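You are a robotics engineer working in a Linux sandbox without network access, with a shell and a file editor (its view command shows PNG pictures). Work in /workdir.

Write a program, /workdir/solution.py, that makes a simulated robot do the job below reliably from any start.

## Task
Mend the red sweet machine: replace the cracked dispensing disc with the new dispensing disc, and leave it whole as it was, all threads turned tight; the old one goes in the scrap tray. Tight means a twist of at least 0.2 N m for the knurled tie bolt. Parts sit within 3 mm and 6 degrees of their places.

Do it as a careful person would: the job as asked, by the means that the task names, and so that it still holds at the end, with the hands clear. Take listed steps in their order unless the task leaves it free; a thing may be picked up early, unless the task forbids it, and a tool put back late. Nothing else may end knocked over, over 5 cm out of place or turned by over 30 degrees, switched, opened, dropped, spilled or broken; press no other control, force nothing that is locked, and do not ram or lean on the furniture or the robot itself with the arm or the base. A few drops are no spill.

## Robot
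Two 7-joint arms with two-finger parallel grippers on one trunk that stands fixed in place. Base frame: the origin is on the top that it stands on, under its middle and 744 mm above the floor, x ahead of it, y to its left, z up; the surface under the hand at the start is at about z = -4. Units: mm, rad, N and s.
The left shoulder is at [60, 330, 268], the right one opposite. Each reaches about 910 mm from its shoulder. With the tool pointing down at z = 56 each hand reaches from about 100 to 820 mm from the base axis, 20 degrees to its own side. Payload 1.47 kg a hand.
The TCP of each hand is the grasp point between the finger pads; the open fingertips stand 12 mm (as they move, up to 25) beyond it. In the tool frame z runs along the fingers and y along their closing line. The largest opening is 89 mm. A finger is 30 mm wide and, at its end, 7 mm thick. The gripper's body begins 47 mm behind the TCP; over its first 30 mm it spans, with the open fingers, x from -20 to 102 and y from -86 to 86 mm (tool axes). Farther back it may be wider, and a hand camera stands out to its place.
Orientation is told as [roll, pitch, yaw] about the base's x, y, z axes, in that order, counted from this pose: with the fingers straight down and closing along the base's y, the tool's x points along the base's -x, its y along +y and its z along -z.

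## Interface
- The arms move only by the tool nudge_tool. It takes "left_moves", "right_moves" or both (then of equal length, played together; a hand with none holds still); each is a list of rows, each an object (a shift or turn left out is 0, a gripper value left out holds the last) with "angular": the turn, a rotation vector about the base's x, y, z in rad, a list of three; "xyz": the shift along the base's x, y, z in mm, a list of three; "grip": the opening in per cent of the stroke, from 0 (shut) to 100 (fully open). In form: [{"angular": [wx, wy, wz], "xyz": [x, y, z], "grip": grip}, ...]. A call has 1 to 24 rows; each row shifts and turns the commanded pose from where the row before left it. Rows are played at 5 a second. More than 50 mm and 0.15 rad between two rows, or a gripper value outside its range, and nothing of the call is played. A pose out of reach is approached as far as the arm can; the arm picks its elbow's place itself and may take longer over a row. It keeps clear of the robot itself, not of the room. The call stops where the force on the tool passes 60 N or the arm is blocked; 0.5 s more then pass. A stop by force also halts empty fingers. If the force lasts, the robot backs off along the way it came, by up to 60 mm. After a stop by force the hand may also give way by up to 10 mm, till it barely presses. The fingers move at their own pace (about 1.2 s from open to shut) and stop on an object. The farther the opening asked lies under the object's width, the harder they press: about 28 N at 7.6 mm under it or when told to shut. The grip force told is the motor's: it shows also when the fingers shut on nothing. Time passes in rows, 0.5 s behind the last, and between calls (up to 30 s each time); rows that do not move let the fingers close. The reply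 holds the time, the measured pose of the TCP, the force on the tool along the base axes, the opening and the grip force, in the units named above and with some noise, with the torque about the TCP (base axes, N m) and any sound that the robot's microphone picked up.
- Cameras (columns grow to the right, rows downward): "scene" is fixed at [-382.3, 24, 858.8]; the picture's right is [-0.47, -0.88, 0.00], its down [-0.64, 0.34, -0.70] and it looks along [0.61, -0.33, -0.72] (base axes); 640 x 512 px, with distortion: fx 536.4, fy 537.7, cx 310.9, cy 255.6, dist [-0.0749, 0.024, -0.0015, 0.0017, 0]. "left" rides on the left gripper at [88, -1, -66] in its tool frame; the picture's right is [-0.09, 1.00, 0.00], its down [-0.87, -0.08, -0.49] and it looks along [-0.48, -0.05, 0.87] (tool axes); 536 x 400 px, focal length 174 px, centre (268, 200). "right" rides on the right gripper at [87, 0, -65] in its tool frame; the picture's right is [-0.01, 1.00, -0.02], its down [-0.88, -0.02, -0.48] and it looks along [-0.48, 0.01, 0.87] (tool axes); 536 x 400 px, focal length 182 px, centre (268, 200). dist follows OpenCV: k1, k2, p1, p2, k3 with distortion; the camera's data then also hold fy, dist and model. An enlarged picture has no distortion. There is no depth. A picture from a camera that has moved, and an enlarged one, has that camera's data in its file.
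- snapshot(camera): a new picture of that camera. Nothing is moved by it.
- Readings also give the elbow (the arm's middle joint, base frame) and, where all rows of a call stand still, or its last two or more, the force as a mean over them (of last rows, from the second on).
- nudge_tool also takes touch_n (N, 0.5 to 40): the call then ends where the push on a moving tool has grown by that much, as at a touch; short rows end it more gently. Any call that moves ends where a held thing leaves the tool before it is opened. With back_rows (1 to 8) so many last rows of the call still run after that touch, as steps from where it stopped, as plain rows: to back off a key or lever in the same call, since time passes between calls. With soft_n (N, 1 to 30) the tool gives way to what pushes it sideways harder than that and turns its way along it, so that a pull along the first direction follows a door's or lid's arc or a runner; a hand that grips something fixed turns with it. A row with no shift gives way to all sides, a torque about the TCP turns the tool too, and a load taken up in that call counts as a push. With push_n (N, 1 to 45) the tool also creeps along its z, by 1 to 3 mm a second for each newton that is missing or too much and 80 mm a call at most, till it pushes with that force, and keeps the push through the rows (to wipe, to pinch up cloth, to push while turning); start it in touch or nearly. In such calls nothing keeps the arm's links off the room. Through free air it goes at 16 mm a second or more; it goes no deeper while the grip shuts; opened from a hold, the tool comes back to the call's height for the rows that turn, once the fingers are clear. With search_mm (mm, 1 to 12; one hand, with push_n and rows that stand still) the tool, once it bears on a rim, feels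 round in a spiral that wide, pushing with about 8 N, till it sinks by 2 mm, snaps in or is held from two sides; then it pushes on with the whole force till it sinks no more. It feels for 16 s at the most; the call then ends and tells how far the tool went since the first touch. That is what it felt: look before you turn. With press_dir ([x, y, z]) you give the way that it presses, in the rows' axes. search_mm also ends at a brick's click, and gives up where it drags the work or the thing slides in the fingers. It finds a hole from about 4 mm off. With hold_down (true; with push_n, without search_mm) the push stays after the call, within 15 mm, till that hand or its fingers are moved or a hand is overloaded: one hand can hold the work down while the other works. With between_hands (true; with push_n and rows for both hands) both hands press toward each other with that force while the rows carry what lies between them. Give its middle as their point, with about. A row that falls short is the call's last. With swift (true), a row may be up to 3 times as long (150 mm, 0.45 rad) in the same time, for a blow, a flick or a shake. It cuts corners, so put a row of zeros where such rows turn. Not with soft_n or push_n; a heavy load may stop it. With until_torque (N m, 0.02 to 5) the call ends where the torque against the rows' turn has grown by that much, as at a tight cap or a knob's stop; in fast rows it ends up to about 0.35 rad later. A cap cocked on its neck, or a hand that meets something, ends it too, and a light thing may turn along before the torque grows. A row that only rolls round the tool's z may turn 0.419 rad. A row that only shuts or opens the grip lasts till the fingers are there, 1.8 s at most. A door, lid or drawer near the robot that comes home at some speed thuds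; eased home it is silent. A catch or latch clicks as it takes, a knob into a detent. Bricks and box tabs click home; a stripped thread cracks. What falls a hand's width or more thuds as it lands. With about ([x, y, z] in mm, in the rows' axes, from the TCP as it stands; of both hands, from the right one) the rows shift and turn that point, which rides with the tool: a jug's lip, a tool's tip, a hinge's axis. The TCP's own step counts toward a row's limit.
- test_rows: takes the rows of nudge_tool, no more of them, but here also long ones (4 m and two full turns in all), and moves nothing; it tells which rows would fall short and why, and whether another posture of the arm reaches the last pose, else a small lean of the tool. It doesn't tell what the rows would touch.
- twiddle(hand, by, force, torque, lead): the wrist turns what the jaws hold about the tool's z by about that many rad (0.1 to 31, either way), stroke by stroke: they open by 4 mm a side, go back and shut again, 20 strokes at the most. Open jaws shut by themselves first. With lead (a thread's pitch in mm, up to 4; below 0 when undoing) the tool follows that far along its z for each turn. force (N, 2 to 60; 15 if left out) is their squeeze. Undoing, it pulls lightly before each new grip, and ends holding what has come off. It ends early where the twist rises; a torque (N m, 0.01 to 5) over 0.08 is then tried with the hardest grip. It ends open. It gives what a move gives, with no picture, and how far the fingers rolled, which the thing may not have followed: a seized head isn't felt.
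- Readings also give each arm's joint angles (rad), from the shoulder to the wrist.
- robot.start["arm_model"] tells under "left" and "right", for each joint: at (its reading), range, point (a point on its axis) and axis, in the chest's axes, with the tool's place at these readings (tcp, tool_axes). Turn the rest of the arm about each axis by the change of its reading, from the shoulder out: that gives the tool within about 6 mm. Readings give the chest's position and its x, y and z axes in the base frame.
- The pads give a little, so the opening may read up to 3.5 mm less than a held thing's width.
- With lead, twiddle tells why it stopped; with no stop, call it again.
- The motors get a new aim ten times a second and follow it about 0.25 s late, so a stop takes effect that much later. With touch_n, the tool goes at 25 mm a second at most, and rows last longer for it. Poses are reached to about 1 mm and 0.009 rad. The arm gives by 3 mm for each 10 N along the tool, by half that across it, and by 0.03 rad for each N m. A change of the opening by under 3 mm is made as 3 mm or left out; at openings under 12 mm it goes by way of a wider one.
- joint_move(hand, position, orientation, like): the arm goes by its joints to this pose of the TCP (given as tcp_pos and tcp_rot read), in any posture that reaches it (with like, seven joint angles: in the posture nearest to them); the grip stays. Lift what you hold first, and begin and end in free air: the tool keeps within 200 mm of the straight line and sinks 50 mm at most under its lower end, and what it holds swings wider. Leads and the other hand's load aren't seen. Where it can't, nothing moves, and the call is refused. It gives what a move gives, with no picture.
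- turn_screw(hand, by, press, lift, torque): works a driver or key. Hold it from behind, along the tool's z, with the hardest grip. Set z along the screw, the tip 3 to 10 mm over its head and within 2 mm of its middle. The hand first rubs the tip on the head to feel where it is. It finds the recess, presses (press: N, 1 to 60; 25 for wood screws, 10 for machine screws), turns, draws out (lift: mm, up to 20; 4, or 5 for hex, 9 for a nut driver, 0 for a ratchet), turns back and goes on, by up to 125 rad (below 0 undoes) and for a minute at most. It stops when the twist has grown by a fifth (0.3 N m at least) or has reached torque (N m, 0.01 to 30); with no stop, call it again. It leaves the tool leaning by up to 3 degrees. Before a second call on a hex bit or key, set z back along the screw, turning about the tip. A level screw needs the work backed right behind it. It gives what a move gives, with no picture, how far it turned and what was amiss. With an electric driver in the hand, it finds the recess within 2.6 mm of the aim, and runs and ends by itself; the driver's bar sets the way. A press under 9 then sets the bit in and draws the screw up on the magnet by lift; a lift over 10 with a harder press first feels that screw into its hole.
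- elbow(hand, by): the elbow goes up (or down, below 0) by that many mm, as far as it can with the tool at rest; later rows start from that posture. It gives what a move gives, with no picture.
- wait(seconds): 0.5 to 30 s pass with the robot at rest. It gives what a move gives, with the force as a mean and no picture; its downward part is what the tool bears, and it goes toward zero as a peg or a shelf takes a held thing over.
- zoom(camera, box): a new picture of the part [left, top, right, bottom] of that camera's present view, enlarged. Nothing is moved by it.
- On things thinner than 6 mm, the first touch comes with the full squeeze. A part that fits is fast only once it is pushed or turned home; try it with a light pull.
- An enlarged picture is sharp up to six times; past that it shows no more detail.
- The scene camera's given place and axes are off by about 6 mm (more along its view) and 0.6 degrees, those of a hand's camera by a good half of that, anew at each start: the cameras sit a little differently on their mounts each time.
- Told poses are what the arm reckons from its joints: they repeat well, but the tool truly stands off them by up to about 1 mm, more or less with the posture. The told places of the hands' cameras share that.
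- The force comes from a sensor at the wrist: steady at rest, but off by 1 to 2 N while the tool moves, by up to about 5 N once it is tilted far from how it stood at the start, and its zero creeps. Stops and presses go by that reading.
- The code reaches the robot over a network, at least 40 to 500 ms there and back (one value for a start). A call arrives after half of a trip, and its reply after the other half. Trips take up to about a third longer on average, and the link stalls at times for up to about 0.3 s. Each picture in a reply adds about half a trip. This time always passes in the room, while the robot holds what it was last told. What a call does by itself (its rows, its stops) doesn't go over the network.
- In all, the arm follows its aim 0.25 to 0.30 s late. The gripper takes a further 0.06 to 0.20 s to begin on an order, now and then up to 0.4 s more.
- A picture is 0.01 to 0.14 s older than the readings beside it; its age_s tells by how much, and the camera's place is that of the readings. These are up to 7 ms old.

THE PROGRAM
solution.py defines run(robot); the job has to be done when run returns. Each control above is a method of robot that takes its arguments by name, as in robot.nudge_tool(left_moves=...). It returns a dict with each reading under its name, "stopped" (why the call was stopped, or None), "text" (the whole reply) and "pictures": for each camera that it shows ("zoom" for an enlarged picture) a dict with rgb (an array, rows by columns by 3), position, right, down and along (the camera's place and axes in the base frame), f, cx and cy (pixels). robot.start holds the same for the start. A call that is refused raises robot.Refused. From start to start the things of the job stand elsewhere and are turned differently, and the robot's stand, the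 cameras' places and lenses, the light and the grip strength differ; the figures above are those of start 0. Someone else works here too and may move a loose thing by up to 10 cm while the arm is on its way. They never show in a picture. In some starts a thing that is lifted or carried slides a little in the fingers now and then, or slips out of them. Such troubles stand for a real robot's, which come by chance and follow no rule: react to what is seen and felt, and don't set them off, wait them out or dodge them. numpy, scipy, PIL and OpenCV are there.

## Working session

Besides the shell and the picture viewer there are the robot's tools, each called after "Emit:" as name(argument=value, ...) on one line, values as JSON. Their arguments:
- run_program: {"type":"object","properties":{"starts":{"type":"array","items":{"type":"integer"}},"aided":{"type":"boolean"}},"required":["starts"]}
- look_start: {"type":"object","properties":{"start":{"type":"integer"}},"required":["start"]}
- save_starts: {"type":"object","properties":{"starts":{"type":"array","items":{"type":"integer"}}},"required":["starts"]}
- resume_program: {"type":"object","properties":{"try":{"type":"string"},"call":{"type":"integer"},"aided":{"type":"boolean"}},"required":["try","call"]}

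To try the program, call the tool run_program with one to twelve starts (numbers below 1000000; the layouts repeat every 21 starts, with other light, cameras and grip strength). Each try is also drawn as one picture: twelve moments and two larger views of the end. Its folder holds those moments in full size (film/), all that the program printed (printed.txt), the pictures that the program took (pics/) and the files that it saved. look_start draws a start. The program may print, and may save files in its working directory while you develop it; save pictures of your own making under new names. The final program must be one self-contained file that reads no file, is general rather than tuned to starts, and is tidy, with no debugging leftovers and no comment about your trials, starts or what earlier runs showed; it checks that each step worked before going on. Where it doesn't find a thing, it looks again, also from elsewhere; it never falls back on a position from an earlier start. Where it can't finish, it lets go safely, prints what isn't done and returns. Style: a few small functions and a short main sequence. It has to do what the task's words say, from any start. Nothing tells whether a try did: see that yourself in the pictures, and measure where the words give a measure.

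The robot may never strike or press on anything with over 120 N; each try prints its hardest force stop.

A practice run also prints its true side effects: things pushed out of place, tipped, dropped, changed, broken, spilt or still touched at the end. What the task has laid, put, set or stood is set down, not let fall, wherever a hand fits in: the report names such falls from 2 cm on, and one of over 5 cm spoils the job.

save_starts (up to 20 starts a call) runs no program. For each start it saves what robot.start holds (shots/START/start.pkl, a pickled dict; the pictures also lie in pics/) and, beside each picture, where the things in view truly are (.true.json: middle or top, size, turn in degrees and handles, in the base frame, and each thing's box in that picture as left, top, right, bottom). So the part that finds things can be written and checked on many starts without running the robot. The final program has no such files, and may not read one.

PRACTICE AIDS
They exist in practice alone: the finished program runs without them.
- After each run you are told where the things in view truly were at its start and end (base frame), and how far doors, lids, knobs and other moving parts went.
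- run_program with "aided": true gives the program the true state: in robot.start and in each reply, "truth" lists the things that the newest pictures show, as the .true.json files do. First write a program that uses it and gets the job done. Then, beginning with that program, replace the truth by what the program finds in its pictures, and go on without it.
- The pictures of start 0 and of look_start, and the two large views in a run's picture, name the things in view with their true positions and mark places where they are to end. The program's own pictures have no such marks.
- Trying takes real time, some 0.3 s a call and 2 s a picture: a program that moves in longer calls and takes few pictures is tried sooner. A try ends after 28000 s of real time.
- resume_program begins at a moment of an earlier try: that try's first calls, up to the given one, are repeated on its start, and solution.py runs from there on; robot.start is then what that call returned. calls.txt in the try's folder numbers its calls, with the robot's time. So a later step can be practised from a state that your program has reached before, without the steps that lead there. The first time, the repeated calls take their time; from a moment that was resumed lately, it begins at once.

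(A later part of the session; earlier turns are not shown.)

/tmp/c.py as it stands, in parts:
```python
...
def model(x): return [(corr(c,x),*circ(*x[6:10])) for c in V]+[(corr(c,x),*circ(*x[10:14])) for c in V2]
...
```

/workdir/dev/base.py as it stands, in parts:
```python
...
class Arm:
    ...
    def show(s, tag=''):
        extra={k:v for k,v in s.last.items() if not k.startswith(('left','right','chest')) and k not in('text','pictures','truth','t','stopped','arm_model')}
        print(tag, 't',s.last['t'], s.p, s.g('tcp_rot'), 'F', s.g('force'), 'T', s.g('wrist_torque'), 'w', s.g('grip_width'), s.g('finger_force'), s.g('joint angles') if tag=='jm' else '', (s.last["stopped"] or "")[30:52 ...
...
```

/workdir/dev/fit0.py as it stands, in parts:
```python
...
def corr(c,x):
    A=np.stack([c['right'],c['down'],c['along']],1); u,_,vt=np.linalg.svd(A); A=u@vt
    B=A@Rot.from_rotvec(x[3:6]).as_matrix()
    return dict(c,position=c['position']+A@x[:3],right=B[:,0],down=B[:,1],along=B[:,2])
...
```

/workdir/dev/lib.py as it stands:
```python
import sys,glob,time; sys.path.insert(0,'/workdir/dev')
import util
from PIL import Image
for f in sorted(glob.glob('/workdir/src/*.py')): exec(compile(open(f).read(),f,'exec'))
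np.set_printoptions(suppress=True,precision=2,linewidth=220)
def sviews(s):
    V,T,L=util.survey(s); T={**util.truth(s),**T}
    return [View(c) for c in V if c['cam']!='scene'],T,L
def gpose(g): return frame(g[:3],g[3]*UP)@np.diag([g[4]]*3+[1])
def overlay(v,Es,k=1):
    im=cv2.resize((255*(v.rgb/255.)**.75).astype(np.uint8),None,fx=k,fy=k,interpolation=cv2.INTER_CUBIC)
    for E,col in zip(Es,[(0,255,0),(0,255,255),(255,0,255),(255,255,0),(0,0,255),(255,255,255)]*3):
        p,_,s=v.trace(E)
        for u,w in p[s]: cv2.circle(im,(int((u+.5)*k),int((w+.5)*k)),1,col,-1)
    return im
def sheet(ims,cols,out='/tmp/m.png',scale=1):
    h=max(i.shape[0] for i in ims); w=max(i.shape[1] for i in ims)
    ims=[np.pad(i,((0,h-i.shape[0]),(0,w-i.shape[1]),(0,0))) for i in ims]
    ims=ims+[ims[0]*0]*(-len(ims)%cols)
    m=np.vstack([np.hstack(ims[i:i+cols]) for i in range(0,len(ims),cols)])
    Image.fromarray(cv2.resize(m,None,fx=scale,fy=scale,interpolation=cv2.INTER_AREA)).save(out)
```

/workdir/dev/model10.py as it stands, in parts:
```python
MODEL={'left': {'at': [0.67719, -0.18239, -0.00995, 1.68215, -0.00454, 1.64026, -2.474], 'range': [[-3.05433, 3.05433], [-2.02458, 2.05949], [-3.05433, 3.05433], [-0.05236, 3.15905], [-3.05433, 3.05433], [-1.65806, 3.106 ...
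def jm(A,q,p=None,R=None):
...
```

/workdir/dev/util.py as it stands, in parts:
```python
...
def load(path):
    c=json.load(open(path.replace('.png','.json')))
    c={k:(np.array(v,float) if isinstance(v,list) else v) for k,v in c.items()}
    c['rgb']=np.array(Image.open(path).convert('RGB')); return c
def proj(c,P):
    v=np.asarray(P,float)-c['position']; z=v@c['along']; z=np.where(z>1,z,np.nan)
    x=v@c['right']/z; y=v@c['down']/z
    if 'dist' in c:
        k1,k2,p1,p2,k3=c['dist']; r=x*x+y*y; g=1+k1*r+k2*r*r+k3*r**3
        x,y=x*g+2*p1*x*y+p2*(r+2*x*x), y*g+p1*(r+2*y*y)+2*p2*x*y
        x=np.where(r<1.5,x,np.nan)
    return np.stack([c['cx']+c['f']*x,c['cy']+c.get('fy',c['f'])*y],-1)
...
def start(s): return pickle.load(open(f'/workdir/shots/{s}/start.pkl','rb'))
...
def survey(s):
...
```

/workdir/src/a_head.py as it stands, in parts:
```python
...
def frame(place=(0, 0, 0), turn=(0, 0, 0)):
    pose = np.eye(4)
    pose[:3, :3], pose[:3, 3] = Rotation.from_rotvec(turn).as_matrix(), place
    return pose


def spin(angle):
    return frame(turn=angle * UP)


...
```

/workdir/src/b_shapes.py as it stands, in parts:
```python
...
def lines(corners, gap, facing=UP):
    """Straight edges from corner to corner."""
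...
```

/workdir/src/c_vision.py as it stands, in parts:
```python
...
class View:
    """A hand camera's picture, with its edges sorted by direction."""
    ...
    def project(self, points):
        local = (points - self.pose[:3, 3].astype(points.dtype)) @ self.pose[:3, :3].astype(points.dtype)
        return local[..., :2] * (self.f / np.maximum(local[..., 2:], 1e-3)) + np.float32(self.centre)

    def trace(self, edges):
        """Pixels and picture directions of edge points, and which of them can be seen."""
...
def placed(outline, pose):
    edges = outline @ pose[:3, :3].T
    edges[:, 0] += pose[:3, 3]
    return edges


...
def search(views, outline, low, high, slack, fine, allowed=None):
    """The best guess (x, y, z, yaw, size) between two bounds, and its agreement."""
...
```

View /tmp/m.png

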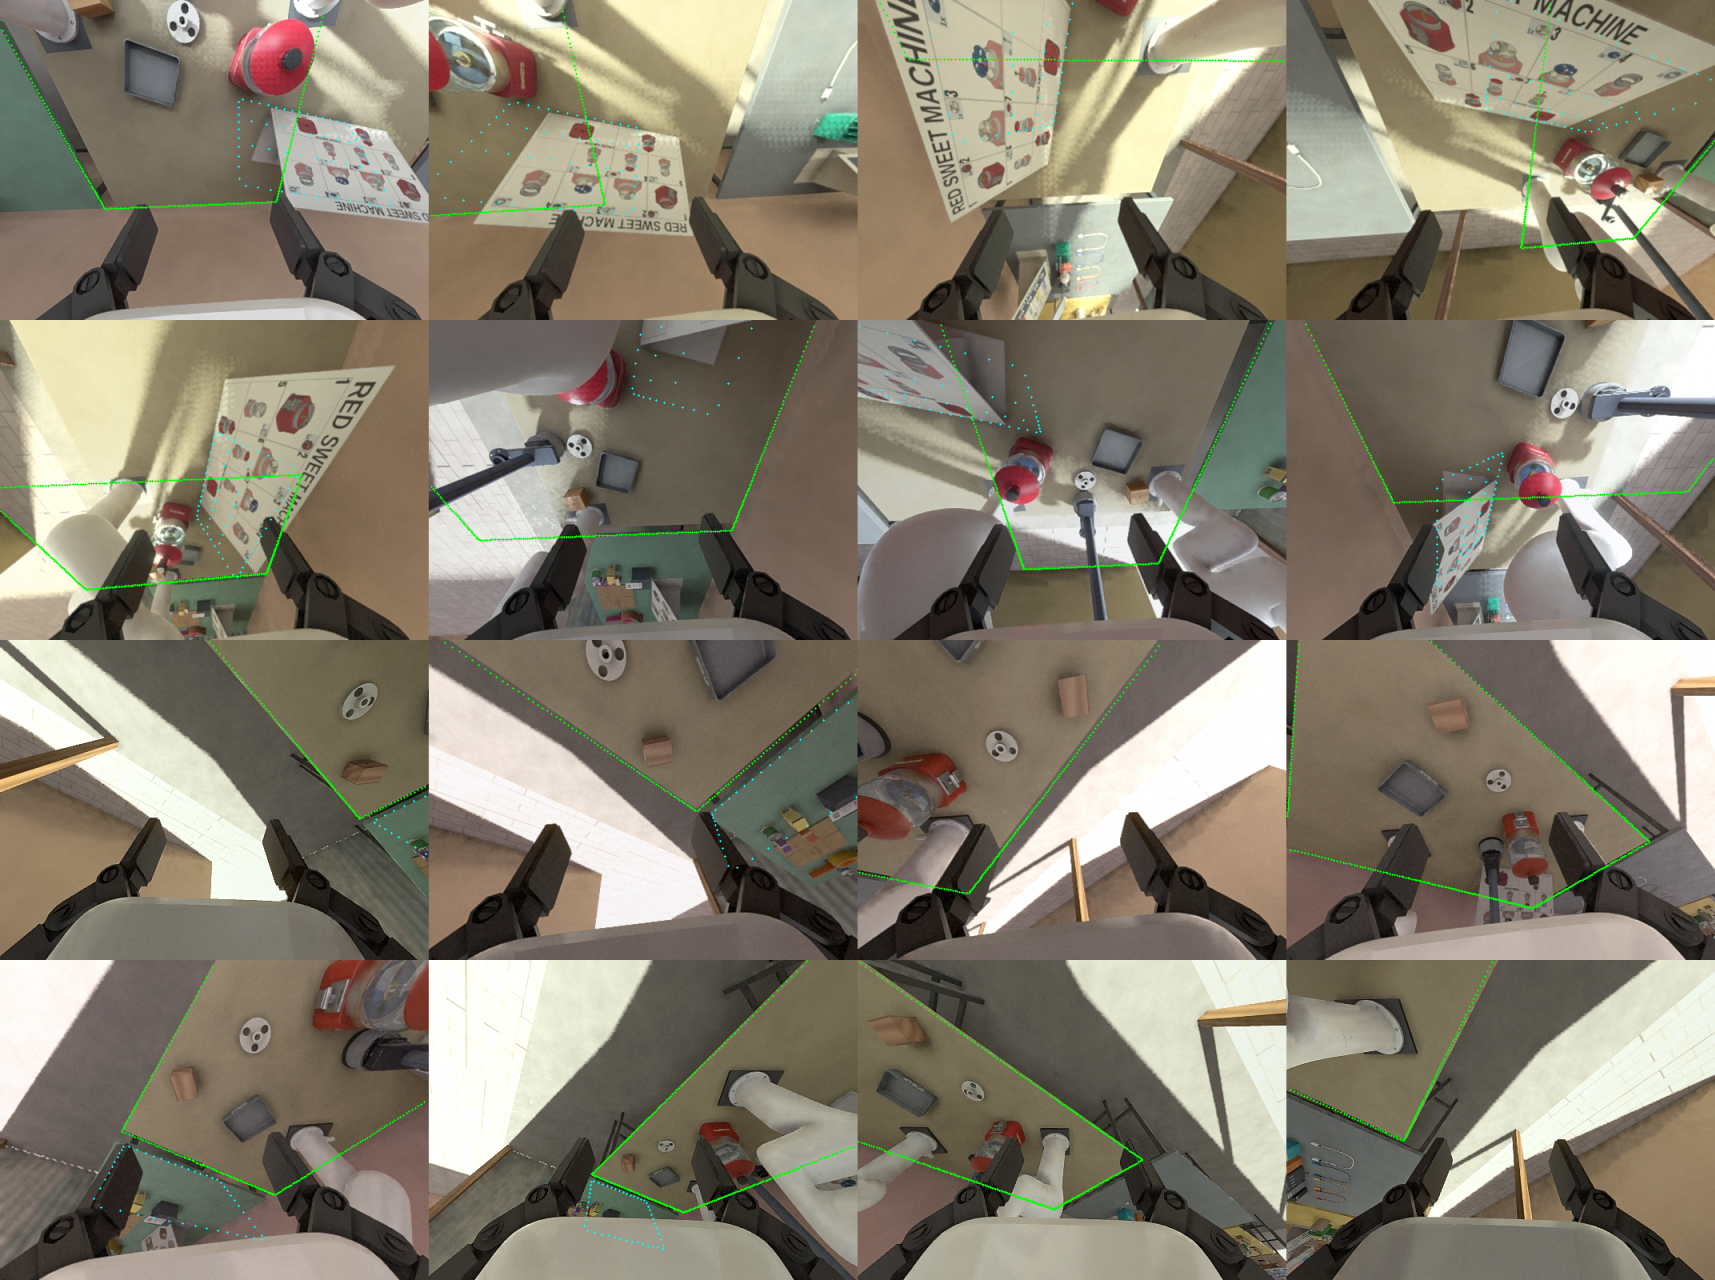

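```bash
cd /workdir; cat > /tmp/b.py <<'E'
exec(open('/workdir/dev/lib.py').read())
ims=[]
import json,hashlib
seen=set()
for f in sorted(glob.glob('runs/00[4-9]*/pics/*zoom*.png')+glob.glob('runs/01[0-2]*/pics/*zoom*.png')):
    c=util.load(f); im=cv2.resize(c['rgb'],(200,150),interpolation=cv2.INTER_AREA)
    cv2.putText(im,f[5:8]+'/'+f.split('/')[-1][:3],(2,12),0,.45,(255,255,0)); ims.append(im)
print(len(ims),f)
sheet(ims,9)
E
python3 /tmp/b.py
```

```text
58 runs/012_start10/pics/325_zoom.png
```

View /tmp/m.png

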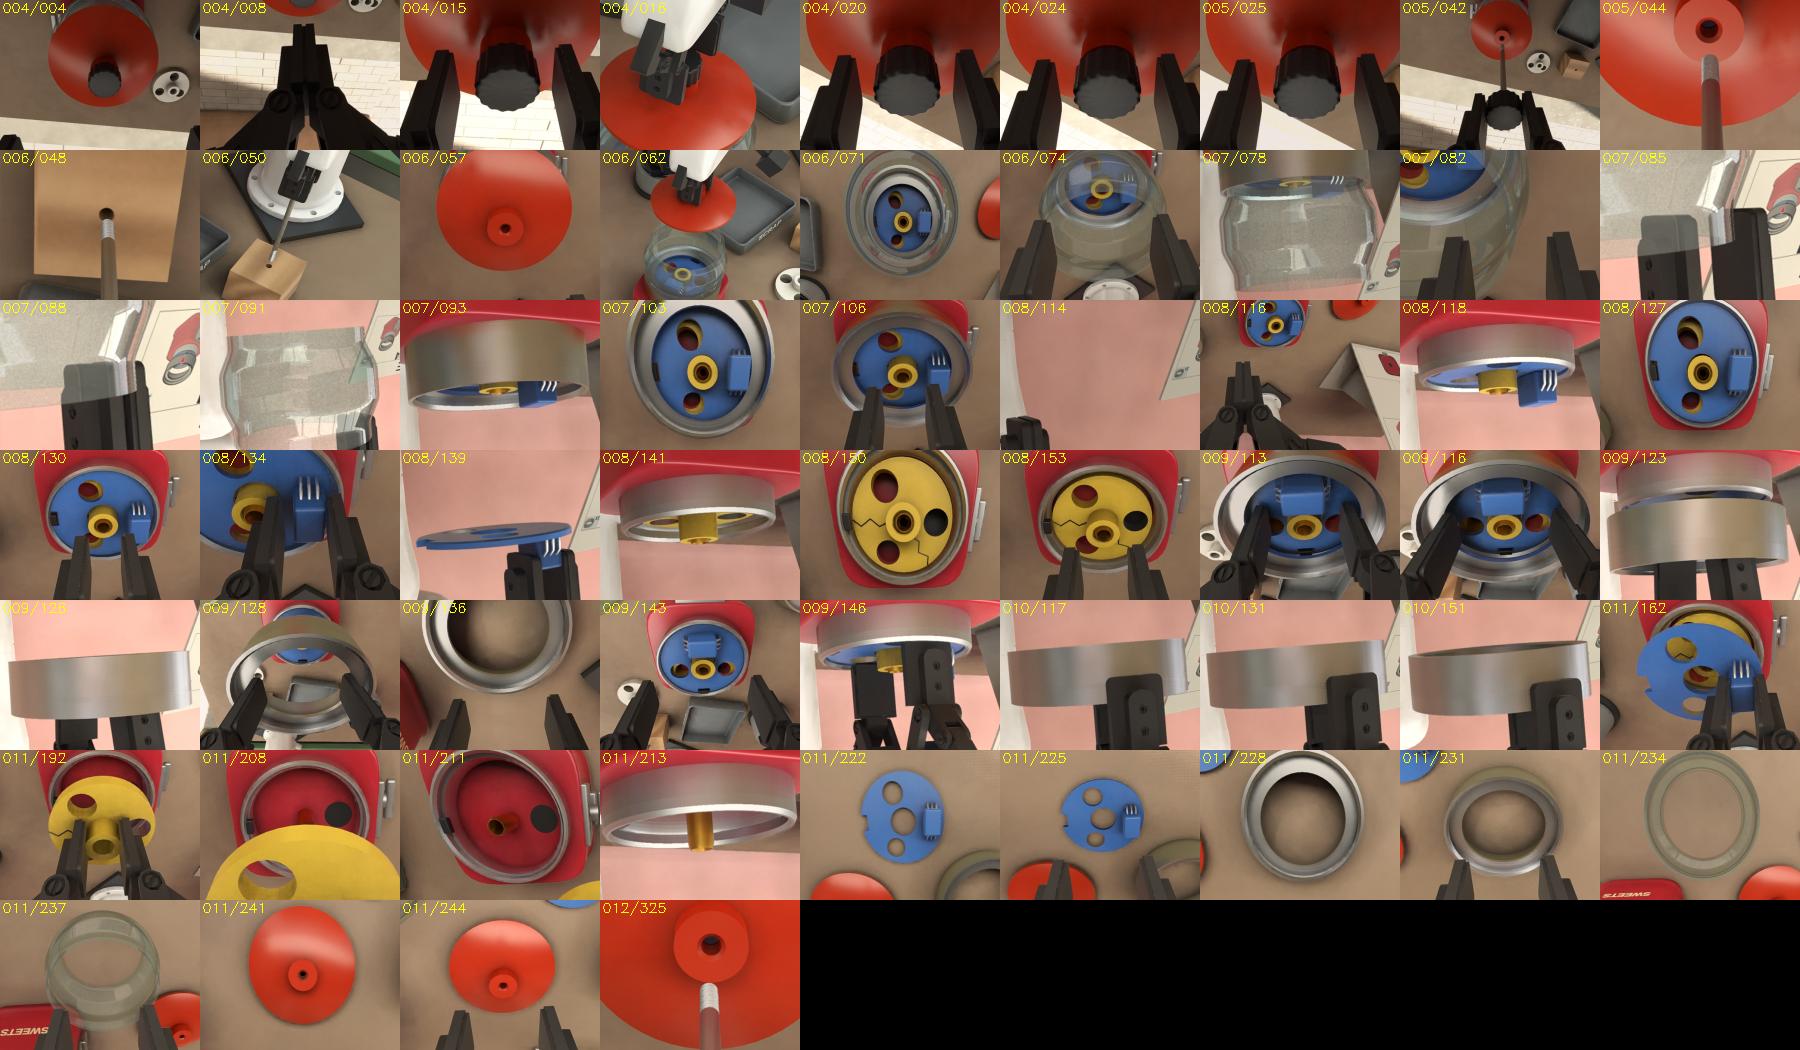

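```bash
cd /workdir; cat >> src/c_vision.py <<'E'
def nearest_edges(view, edges, slack):
    """Look across each edge point for the picture's edge: its pixel, its normal and a weight."""
    pixels, ways, seen = view.trace(edges)
    ways /= norm(ways, axis=1, keepdims=True) + 1e-9
    across = ways[:, ::-1] * (1, -1)
    steps = np.arange(-slack - 1, slack + 1.01, .25)
    spots = np.float32([pixels[:, None] + k * ways[:, None] + steps[:, None] * across[:, None] for k in range(-3, 4)])
    profile = np.mean([cv2.remap(view.tone, s, None, cv2.INTER_LINEAR, None, cv2.BORDER_REPLICATE) for s in spots], 0)
    slope, steps = norm(profile[:, 8:] - profile[:, :-8], axis=2) * 4 / view.grain, steps[4:-4]
    crests = np.pad(slope[:, 1:-1] * (slope[:, 1:-1] >= np.maximum(slope[:, 2:], slope[:, :-2])), ((0, 0), (1, 1)))
    best = (np.sqrt(crests) * np.exp(-(steps / slack) ** 2)).argmax(1)
    return pixels + steps[best, None] * across, across, seen * np.clip(crests[np.arange(len(best)), best] - .7, 0, 1)


def refine(model, spread, slacks):
    """Fit the small corrections x, of about the given spread, so that model(x) = [(view, edges)] meets the pictures."""
    x = np.zeros(len(spread))
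    for slack in slacks:
        hits = [nearest_edges(view, edges, slack) for view, edges in model(x * spread)]

        def misses(x):
            return np.concatenate([x] + [weight * ((view.project(edges[:, 0]) - pixels) * across).sum(1)
                                         for (view, edges), (pixels, across, weight) in zip(model(x * spread), hits)])
        x = least_squares(misses, x, loss="cauchy", f_scale=max(.5, slack / 5), max_nfev=15).x
    return x * spread


E
cat >> dev/lib.py <<'E'
import fit0
def zv(n):
    r,k=n.split('/'); return View(fit0.corr(util.load(f'/workdir/runs/{r}_start10/pics/{k}_zoom.png'),np.load('/workdir/dev/cal10.npy')))
E
cat > /tmp/b.py <<'E'
exec(open('/workdir/dev/lib.py').read())
def rg(r,z,f=0,at=(0,0),n=60):
    a=np.linspace(0,2*PI,n,endpoint=False); o=np.stack([np.cos(a),np.sin(a),0*a],1)
    return np.stack([r*o+(*at,z),np.cross(UP,o),f*o+(not f)*UP],1)
H=lambda R,a:(R*np.sin(a),-R*np.cos(a))
def blk(x,y0,y1,z): return np.vstack([lines([(x,y0,z),(-x,y0,z),(-x,y1,z),(x,y1,z),(x,y0,z)][i:i+2],norm(np.diff([(x,y0),(-x,y0),(-x,y1),(x,y1),(x,y0)][i:i+2],axis=0))/8) for i in range(4)])
S={'disc':(lambda p:np.vstack([rg(p[0],11.7),rg(p[1],p[2]),rg(p[3],p[2])]+[rg(p[4],11.7,at=H(p[5],a),n=30) for a in(0,2.094,4.189)]),[40.4,12.8,28.3,8,10.5,27],['008/150','008/153'],(304.7,-66.4,74)),
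'plate':(lambda p:np.vstack([rg(p[0],4),rg(p[1],4)]+[rg(p[2],4,at=H(p[3],a),n=30) for a in(2.094,4.189)]+[blk(*p[4:8])]),[45.9,14,10.5,27,12.5,-21.5,-38.5,25.5],['011/222','011/225'],(599,-175,-9.3)),
'collar':(lambda p:np.vstack([rg(p[0],33.3),rg(p[1],p[2]),rg(p[3],p[4]),rg(p[0],p[5],1),rg(p[3],p[6],-1)]),[58.7,56.1,33.3,42.9,24.5,0,21],['011/228','011/231'],(601,-311,-9.3)),
'globe':(lambda p:np.vstack([rg(p[0],p[1]),rg(p[2],p[1]),rg(p[3],0),rg(p[4],0)]),[52,83,48,52,48],['011/234','011/237'],(480,-39,-9.3)),
'globe2':(lambda p:np.vstack([rg(p[0],83),rg(p[1],83)]),[52,48],['006/071','006/074'],(304.7,-66.4,99)),
'lid':(lambda p:np.vstack([rg(p[0],p[1]),rg(p[2],38),rg(p[3],38)]),[56.7,10.5,13.7,5.3],['011/241','011/244'],(469,-201,-9.3))}
ims=[]
for n,(f,p,vs,c) in S.items():
    V=[zv(v) for v in vs]; p=np.array(p,float); c=np.array(c)
    g,sc=search(V,f(p),(*(c-(8,8,0)),.5,1),(*(c+(8,8,0)),1,1),2,.6)
    P=lambda x:frame(x[:3])@gpose(g)@spin(x[3])
    x=refine(lambda x:[(v,placed(f(p+x[4:]),P(x))) for v in V],np.array([3,3,1,.1]+[2]*len(p)),(5,4,3,2))
    print(n,round(sc,2),P(x)[:3,3],np.degrees(g[3]+x[3]).round(1),p+x[4:])
    ims+=[overlay(v,[placed(f(p+x[4:]),P(x))])[:,40:500] for v in V]
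sheet(ims,4)
E
python3 /tmp/b.py
```

```text
disc 0.63 [304.24 -66.34  73.86] 44.1 [40.48 12.76 28.39  8.07 10.05 26.97]
plate 0.4 [ 597.73 -174.37   -9.23] 34.2 [ 45.81  14.02  10.53  28.85  12.41 -21.11 -38.69  25.66]
collar 0.44 [ 600.05 -310.17   -9.52] 28.7 [58.85 56.25 33.43 42.97 24.3  -0.48 21.66]
globe 0.14 [481.45 -38.26  -8.39] 43.3 [52.08 82.61 49.11 52.29 49.13]
globe2 0.16 [303.65 -67.42  99.1 ] 42.9 [52.17 48.99]
lid 0.58 [ 468.62 -199.81   -8.83] 29.1 [56.76 10.26 13.71  5.15]
```

View /tmp/m.png

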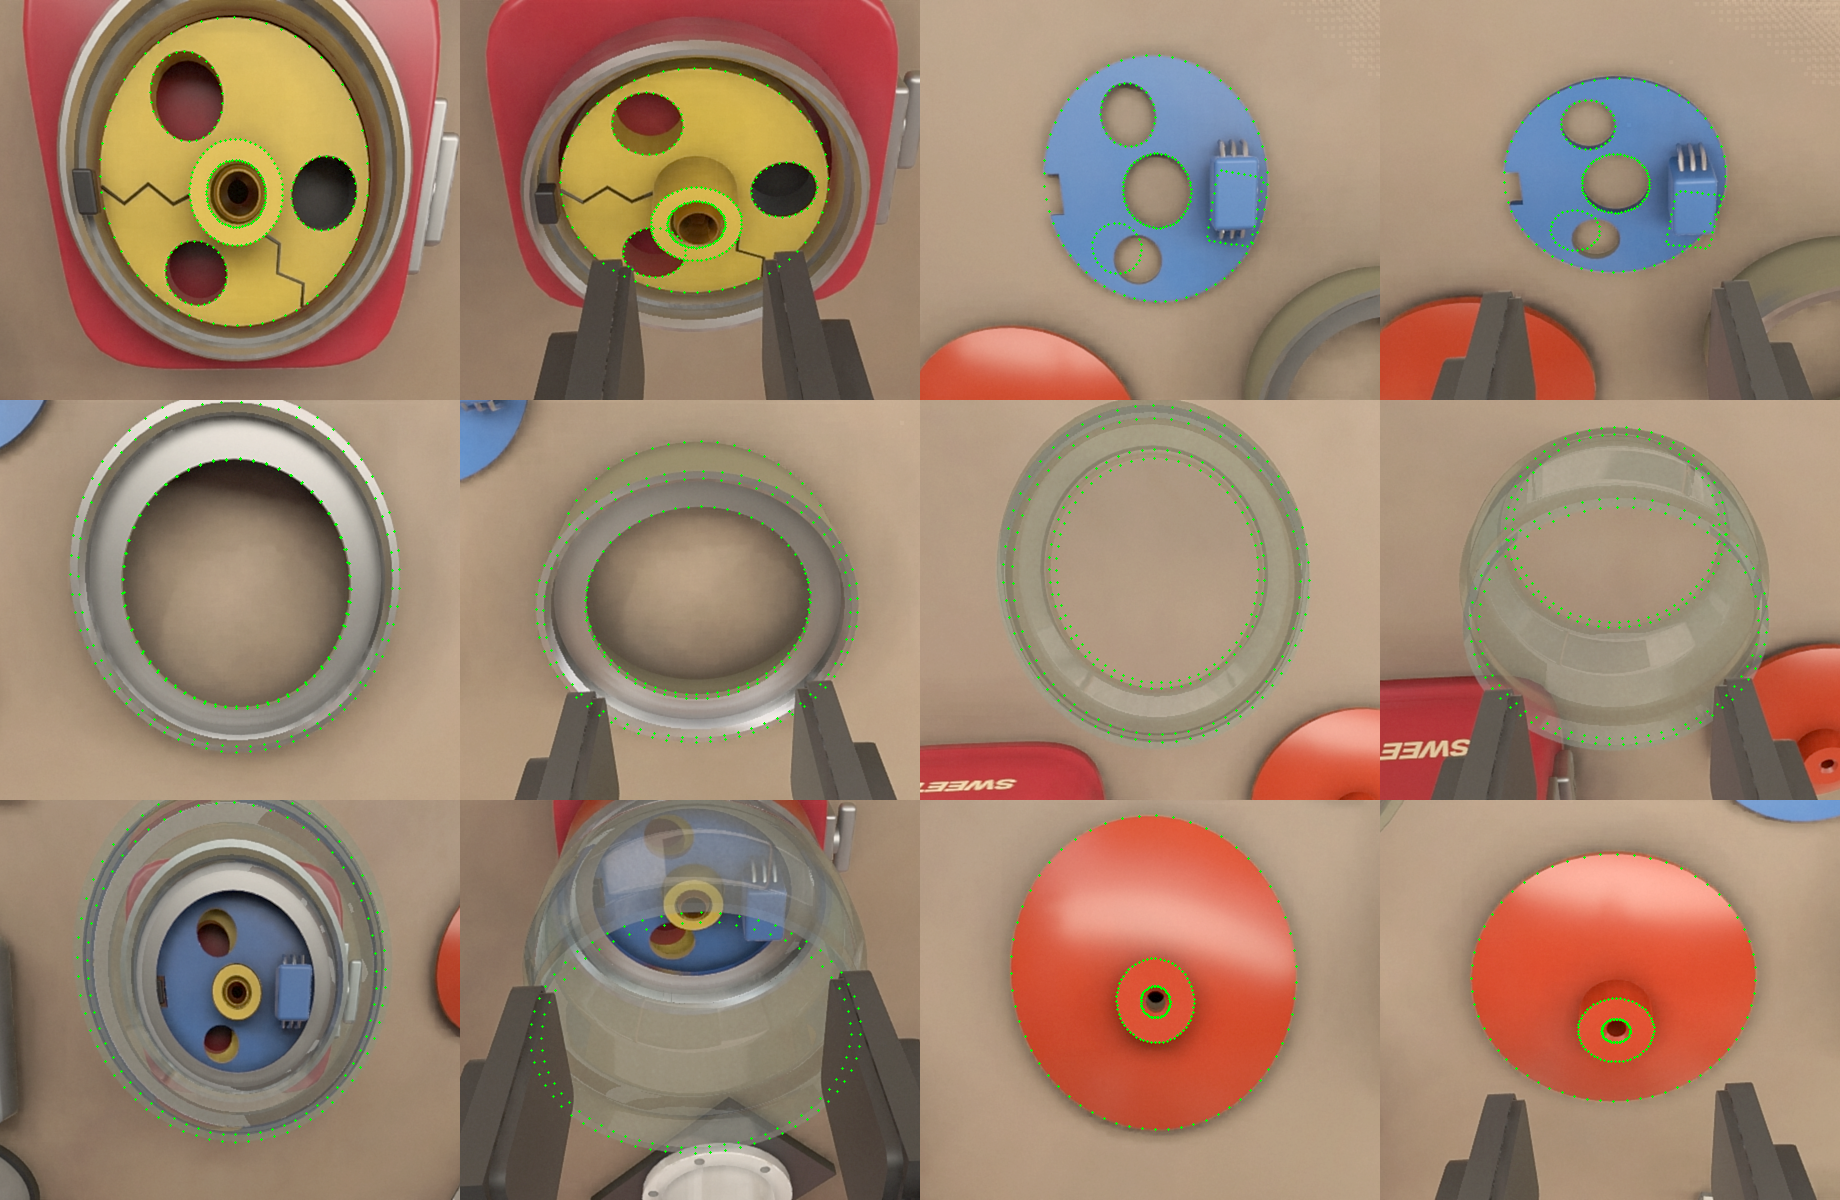

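```bash
cd /workdir; cat > src/d_arm.py <<'E'
# ---------------------------------------------------------------- the arms

def fingertip(opening):
    """How far the fingertips stand beyond the TCP."""
    return np.sqrt(54.7 ** 2 - (opening / 2 - 9) ** 2) - 29.5


def hand_balls(opening):
    """Balls (x, y, z, radius) that fill the fingers, the gripper and its camera, in the tool frame."""
    y, tip = opening / 2, fingertip(opening)
    finger = [(x, y + 5, tip - back, 9) for x in (-8, 8) for back in (8, 22, 38)]
    half = finger + [(0, y + 18, tip - 58, 20), (0, y * .8 + 27, -62, 24), (0, 20, -75, 40), (0, 20, -110, 42)]
    middle = [(0, 0, -150, 46), (55, 0, -110, 25), (92, 0, -82, 34)]
    return np.vstack([half, np.multiply(half, (1, -1, 1, 1)), middle])


# Balls that fill an arm with all joints at zero: the joints before the ball, its place from the shoulder, its radius.
ARM_BALLS = np.array([
    (0, 0, 0, -255, 66), (0, -75, 0, -235, 32), (0, 0, 0, -200, 52), (0, 0, 0, -150, 52), (0, 0, 0, -100, 52),
    (1, 0, 5, -50, 54), (1, 0, 0, 0, 58), (2, 0, 70, 0, 60), (2, 0, 70, 55, 50), (2, 0, 45, 110, 50),
    (2, 0, 10, 155, 52), (3, 0, 0, 205, 50), (3, 25, 0, 255, 50), (3, 52, 0, 293, 54),
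    (4, 52, -68, 293, 54), (4, 90, -70, 250, 46), (4, 125, -45, 195, 46), (4, 130, -8, 145, 48),
    (5, 130, 0, 90, 46), (5, 130, 10, 45, 48), (5, 130, 55, 0, 44), (5, 130, 55, -50, 46),
    (6, 130, 0, -50, 46), (6, 206, 0, -35, 48), (6, 206, 0, -85, 46), (6, 206, 0, -130, 46)])


class Arm:
    def __init__(self, side, start):
        self.side, self.model = side, {key: np.array(value) for key, value in start["arm_model"][side].items()}
        self.chest = frame(start["chest position"])
        self.chest[:3, :3] = np.transpose(start["chest axes"])
        self.tool = frame(self.model["tcp"], Rotation.from_matrix(self.model["tool_axes"].T).as_rotvec())
        self.shoulder = self.chest @ frame(self.model["point"][1])
        self.low, self.high = self.model["range"].T
        self.links = ARM_BALLS[:, 0].astype(int)
        balls = np.c_[ARM_BALLS[:, 1:4] + self.shoulder[:3, 3], np.ones(len(ARM_BALLS))]
        self.riders = inv(self.frames(np.zeros((1, 7)))[0, self.links]) @ balls[..., None]
        self.camera_fix = np.eye(4)

    def frames(self, postures):
        """The motion of the base and of each link, and last the tool's pose."""
        chain = [np.tile(self.chest, (len(postures), 1, 1))]
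        for point, axis, angles in zip(self.model["point"], self.model["axis"], (postures - self.model["at"]).T):
            joint = np.tile(np.eye(4), (len(postures), 1, 1))
            joint[:, :3, :3] = Rotation.from_rotvec(angles[:, None] * axis).as_matrix()
            joint[:, :3, 3] = point - joint[:, :3, :3] @ point
            chain.append(chain[-1] @ joint)
        return np.stack(chain + [chain[-1] @ self.tool], 1)

    def steer(self, postures, poses, rounds):
        """The postures nearest to the given ones that bring the tool to the poses, and whether they do."""
        points = np.c_[self.model["point"], np.ones(7)][..., None]
        for _ in range(rounds):
            chain = self.frames(postures)
            tools, axes = chain[:, 8], (chain[:, :7, :3, :3] @ self.model["axis"][..., None])[..., 0]
            levers = tools[:, None, :3, 3] - (chain[:, :7, :3] @ points)[..., 0]
            turns = Rotation.from_matrix(poses[..., :3, :3] @ tools[:, :3, :3].swapaxes(1, 2)).as_rotvec()
            error = np.c_[(poses[..., :3, 3] - tools[:, :3, 3]) / 300, turns]
            effect = np.concatenate([np.cross(axes, levers) / 300, axes], 2)
            step = effect @ np.linalg.solve(effect.swapaxes(1, 2) @ effect + 1e-4 * np.eye(6), error[..., None])
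            postures = postures + step[..., 0] / np.maximum(1, norm(step, axis=1))
        return postures, norm(error, axis=1) < .01

    def balls(self, postures, hand):
        """Places and radii of the balls that fill the arm and the hand."""
        chain = self.frames(postures)
        arm = (chain[:, self.links, :3] @ self.riders)[..., 0]
        held = hand[:, :3] @ chain[:, 8, :3, :3].swapaxes(1, 2) + chain[:, 8, None, :3, 3]
        return np.float32(np.hstack([arm, held])), np.float32(np.r_[ARM_BALLS[:, 4], hand[:, 3]])


E
cat > /tmp/b.py <<'E'
exec(open('/workdir/dev/lib.py').read())
S=util.start(10); A={k:Arm(k,S) for k in SIDES}
for k,a in A.items():
    F=a.frames(np.zeros((1,7)))[0]
    print(k,[(np.round((F[i]@np.r_[a.model['point'][i],1])[:3]-a.shoulder[:3,3]).astype(int).tolist(),np.round(F[i][:3,:3]@a.model['axis'][i]).astype(int).tolist()) for i in range(7)],F[8][:3].round(1).tolist())
ims=[]
sc=[]
for s in range(40):
    S=util.start(s); c={k:np.array(v) for k,v in S['pictures']['scene'].items()}
    B=[A[k].balls(np.array([S[k+'_joint angles']]),hand_balls(89)) for k in SIDES]
    P=np.vstack([b[0][0] for b in B]); r=np.concatenate([b[1] for b in B]); uv=util.proj(c,P)
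    im=cv2.resize(c['rgb'],None,fx=1.4,fy=1.4)
    for (u,v),rr,p in zip(np.nan_to_num(uv,nan=-999),r,P): cv2.circle(im,(int(u*1.4),int(v*1.4)),int(abs(1.4*rr*c['f']/((p-c['position'])@c['along']))),(0,200,0),1)
    sc.append(((uv>0)&(uv<(640,512))).all(1)[r>40].sum()); ims.append(im)
o=np.argsort(sc)[::-1][:4]; print(o)
sheet([ims[i][:500] for i in o],2)
E
python3 /tmp/b.py
```

```text
left [([0, 0, 0], [0, 0, -1]), ([0, 0, 0], [0, 1, 0]), ([0, 0, 293], [0, 0, -1]), ([52, 0, 293], [0, 1, 0]), ([-25, 0, 636], [0, 0, -1]), ([-25, 0, 636], [0, 1, 0]), ([-101, 0, 733], [0, 0, -1])] [[-1.0, 0.0, 0.0, -41.0], [-0.0, -1.0, -0.0, 330.1], [0.0, -0.0, 1.0, 1150.4]]
right [([0, 0, 0], [0, 0, 1]), ([0, 0, 0], [0, 1, 0]), ([0, 0, 293], [0, 0, 1]), ([53, 0, 293], [0, 1, 0]), ([-25, 0, 636], [0, 0, 1]), ([-25, 0, 636], [0, 1, 0]), ([-101, 0, 733], [0, 0, 1])] [[-1.0, 0.0, 0.0, -40.6], [-0.0, -1.0, 0.0, -330.0], [0.0, 0.0, 1.0, 1150.4]]Traceback (most recent call last):
  File "/tmp/b.py", line 13, in <module>
    for (u,v),rr,p in zip(np.nan_to_num(uv,nan=-999),r,P): cv2.circle(im,(int(u*1.4),int(v*1.4)),int(abs(1.4*rr*c['f']/((p-c['position'])@c['along']))),(0,200,0),1)
                                                           ~~~~~~~~~~^^^^^^^^^^^^^^^^^^^^^^^^^^^^^^^^^^^^^^^^^^^^^^^^^^^^^^^^^^^^^^^^^^^^^^^^^^^^^^^^^^^^^^^^^^^^^^^
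cv2.error: OpenCV(4.12.0) :-1: error: (-5:Bad argument) in function 'circle'
> Overload resolution failed:
>  - Can't parse 'center'. Sequence item with index 1 has a wrong type
>  - Can't parse 'center'. Sequence item with index 1 has a wrong type
```

View /tmp/m.png

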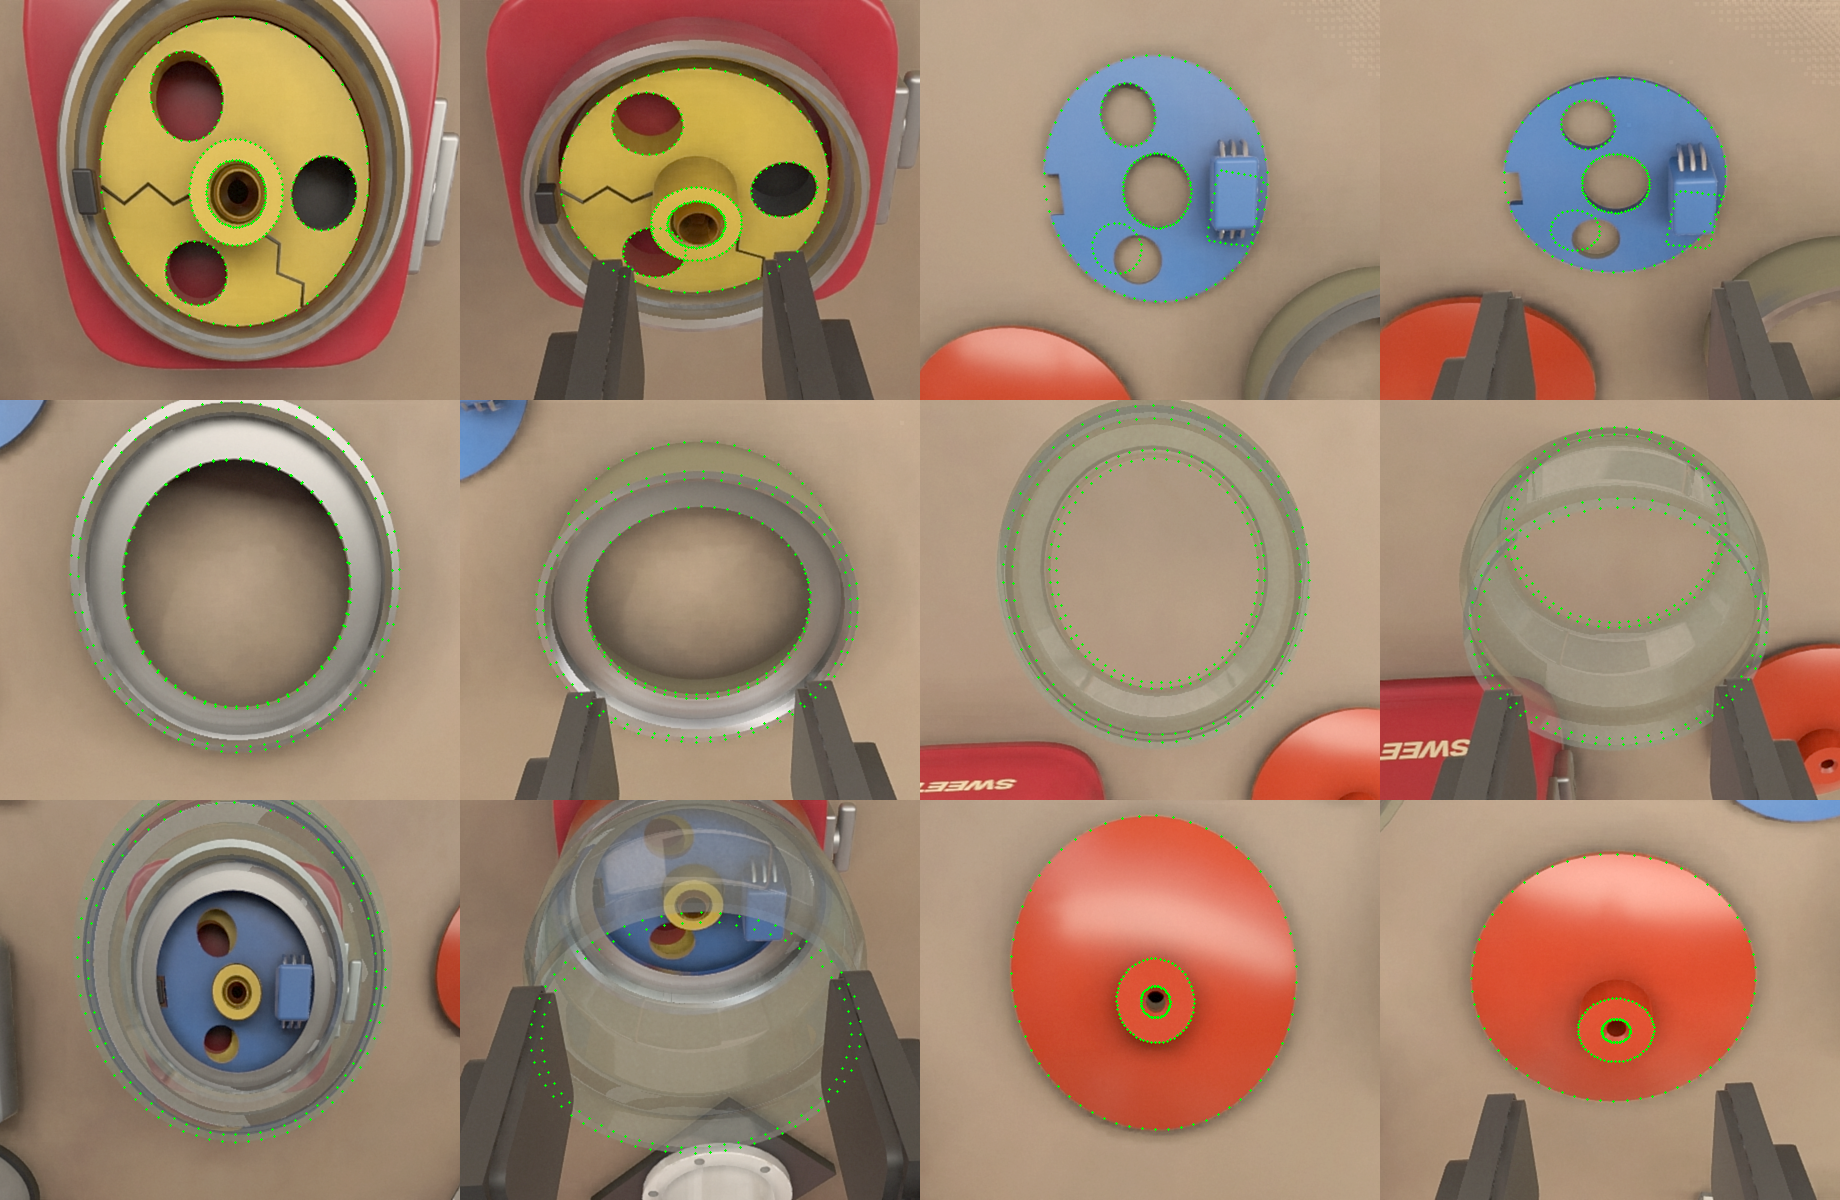

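```bash
cd /workdir; sed -i 's/self.frames(np.zeros((1, 7)))\[0, self.links\]/self.frames(FOLDED)[0, self.links]/; s/^# Balls that fill an arm with all joints at zero: the joints before the ball, its place from the shoulder, its radius./FOLDED = np.array([[0, 0, 0, PI, 0, 0, 0]])\n# Balls that fill the folded arm: the number of joints before the ball, its place from the shoulder, its radius./' src/d_arm.py; sed -i 's/np.nan_to_num(uv,nan=-999)/np.clip(np.nan_to_num(uv,nan=-999),-999,2000)/; /print(k,\[/d' /tmp/b.py; python3 /tmp/b.py
```

```text
[ 2  1 23 29]
```

View /tmp/m.png

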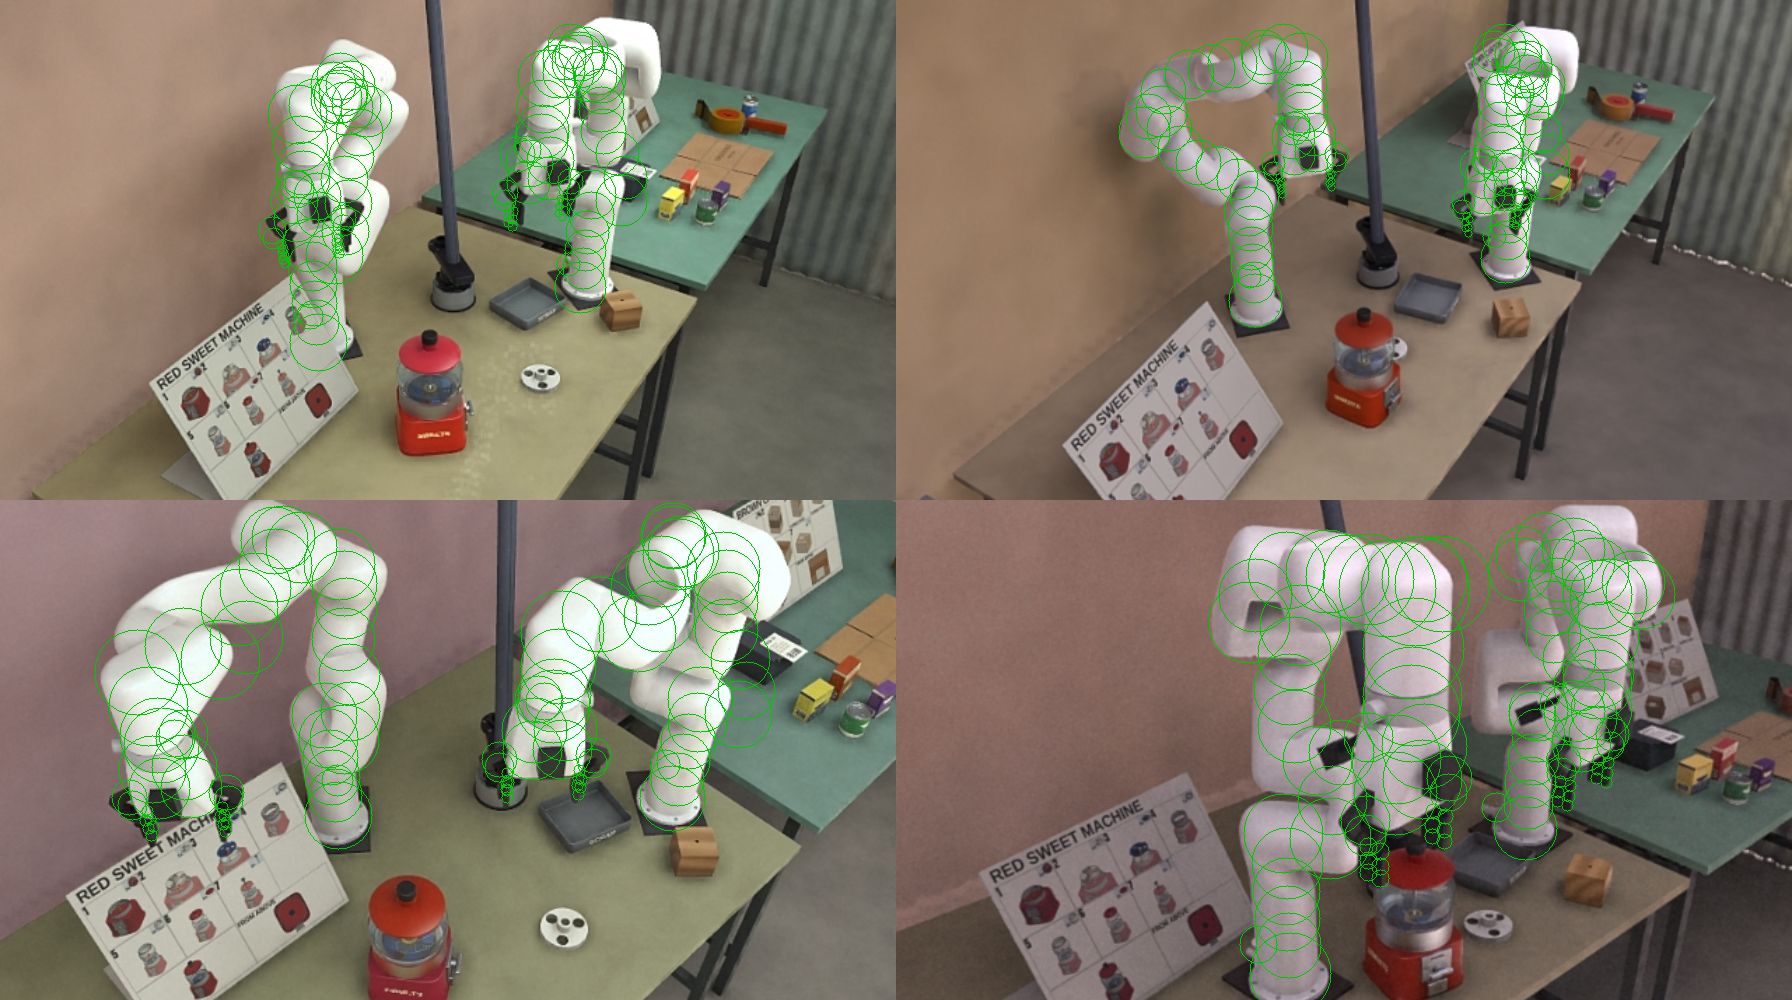

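```bash
cd /workdir; cat > /tmp/b.py <<'E'
exec(open('/workdir/dev/lib.py').read())
S=util.start(10); A={k:Arm(k,S) for k in SIDES}
starts=[util.start(s) for s in range(40)]+[util.survey(s)[2][0] for s in range(42,63)]
regs={2:((-80,80),(-80,220)),4:((-20,200),(100,370)),5:((50,210),(-120,130)),6:((60,290),(-200,40))}
ims=[]
C=[]
for S in starts:
    c={k:np.array(v) for k,v in S['pictures']['scene'].items()}; im=c['rgb'].astype(float)+5
    ch=np.log(im[...,[0,2]]/im[...,1:2]); P=np.vstack([A[k].balls(np.array([S[k+'_joint angles']]),hand_balls(89))[0][0][[2,3,4,11,18,24]] for k in SIDES])
    uv=np.nan_to_num(util.proj(c,P),nan=-9); uv=uv[((uv>0)&(uv<(639,511))).all(1)].astype(int)
    if len(uv)<3: continue
    w=np.median(ch[uv[:,1],uv[:,0]],0); b=np.median(im[uv[:,1],uv[:,0],1])
    C.append((S,c,(norm(ch-w,axis=2)<.16)&(im[...,1]>.55*b),(im[...,1]<.55*b)&(ch[...,1]-ch[...,0]>w[1]-w[0]-.03)))
def carve(pts,k):
    a=n=0
    for it in C:
        for P in pts(it[0]):
            uv=np.clip(np.nan_to_num(util.proj(it[1],P),nan=-9),-9,999); ok=((uv>0)&(uv<(639,511))).all(-1); uv=(uv*ok[...,None]).round().astype(int)
            w=1/norm(P.mean((0,1,2))-it[1]['position'])**2*1e6
            a=a+w*it[k][uv[...,1],uv[...,0]]*ok; n=n+w*ok
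    return a/(n+1e-3)
def show(F,X,Y,Z,balls,k=1.5):
    for ax,U in((1,X),(0,Y)):
        im=np.clip((F.max(ax).T[::-1]/F.max()-.5)*2,0,1); im=cv2.applyColorMap((255*im).astype(np.uint8),cv2.COLORMAP_TURBO)[...,::-1]
        im=cv2.resize(im,(int((U[-1]-U[0])*k),int((Z[-1]-Z[0])*k)))
        for b in balls: cv2.circle(im,(int((b[1-ax]-U[0])*k),int((Z[-1]-b[2])*k)),int(b[3]*k),(255,255,255),1)
        ims.append(im)
for l,(xr,zr) in regs.items():
    X,Y,Z=np.arange(*xr,6.),np.arange(-150,151,6.),np.arange(*zr,6.); G=np.stack(np.meshgrid(X,Y,Z,indexing='ij'),-1)
    def pts(S):
        for k,a in A.items():
            T=a.frames(np.array([S[k+'_joint angles']]))[0,l]@inv(a.frames(FOLDED)[0,l])
            yield (G*(1,1 if k=='right' else -1,1)+a.shoulder[:3,3])@T[:3,:3].T+T[:3,3]
    show(carve(pts,2),X,Y,Z,ARM_BALLS[abs(ARM_BALLS[:,0]-l+.5)<1,1:],1.1)
X,Y,Z=np.arange(-180,100,4.),np.arange(-100,101,4.),np.arange(0,800,6.); G=np.stack(np.meshgrid(X,Y,Z,indexing='ij'),-1)
F=carve(lambda S:[G],3); show(F,X,Y,Z,[],.45)
for k in list(range(0,36,4))+[50,70,90,110]:
    m=F[:,:,k]>.75*F[:,:,k].max(); print(Z[k],X[m.any(1)][[0,-1]],Y[m.any(0)][[0,-1]],F[:,:,k].max().round(2))
sheet(ims,5)
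E
python3 /tmp/b.py
```

```text
0.0 [-76.  92.] [-48.  40.] 0.87
24.0 [-88.  88.] [-44.  40.] 0.9
48.0 [-88.  80.] [-44.  40.] 0.92
72.0 [-108.   76.] [-40.  40.] 0.93
96.0 [-112.   72.] [-32.  36.] 0.94
120.0 [-108.   64.] [-32.  36.] 0.94
144.0 [-112.   56.] [-32.  36.] 0.92
168.0 [-116.   16.] [-28.  32.] 0.93
192.0 [-96.   8.] [-24.  32.] 0.91
300.0 [-80. -16.] [-20.  20.] 0.89
420.0 [-108.  -64.] [-16.  16.] 0.93
540.0 [-132.  -96.] [-16.  12.] 0.95
660.0 [-160. -132.] [-20.  20.] 0.99
```

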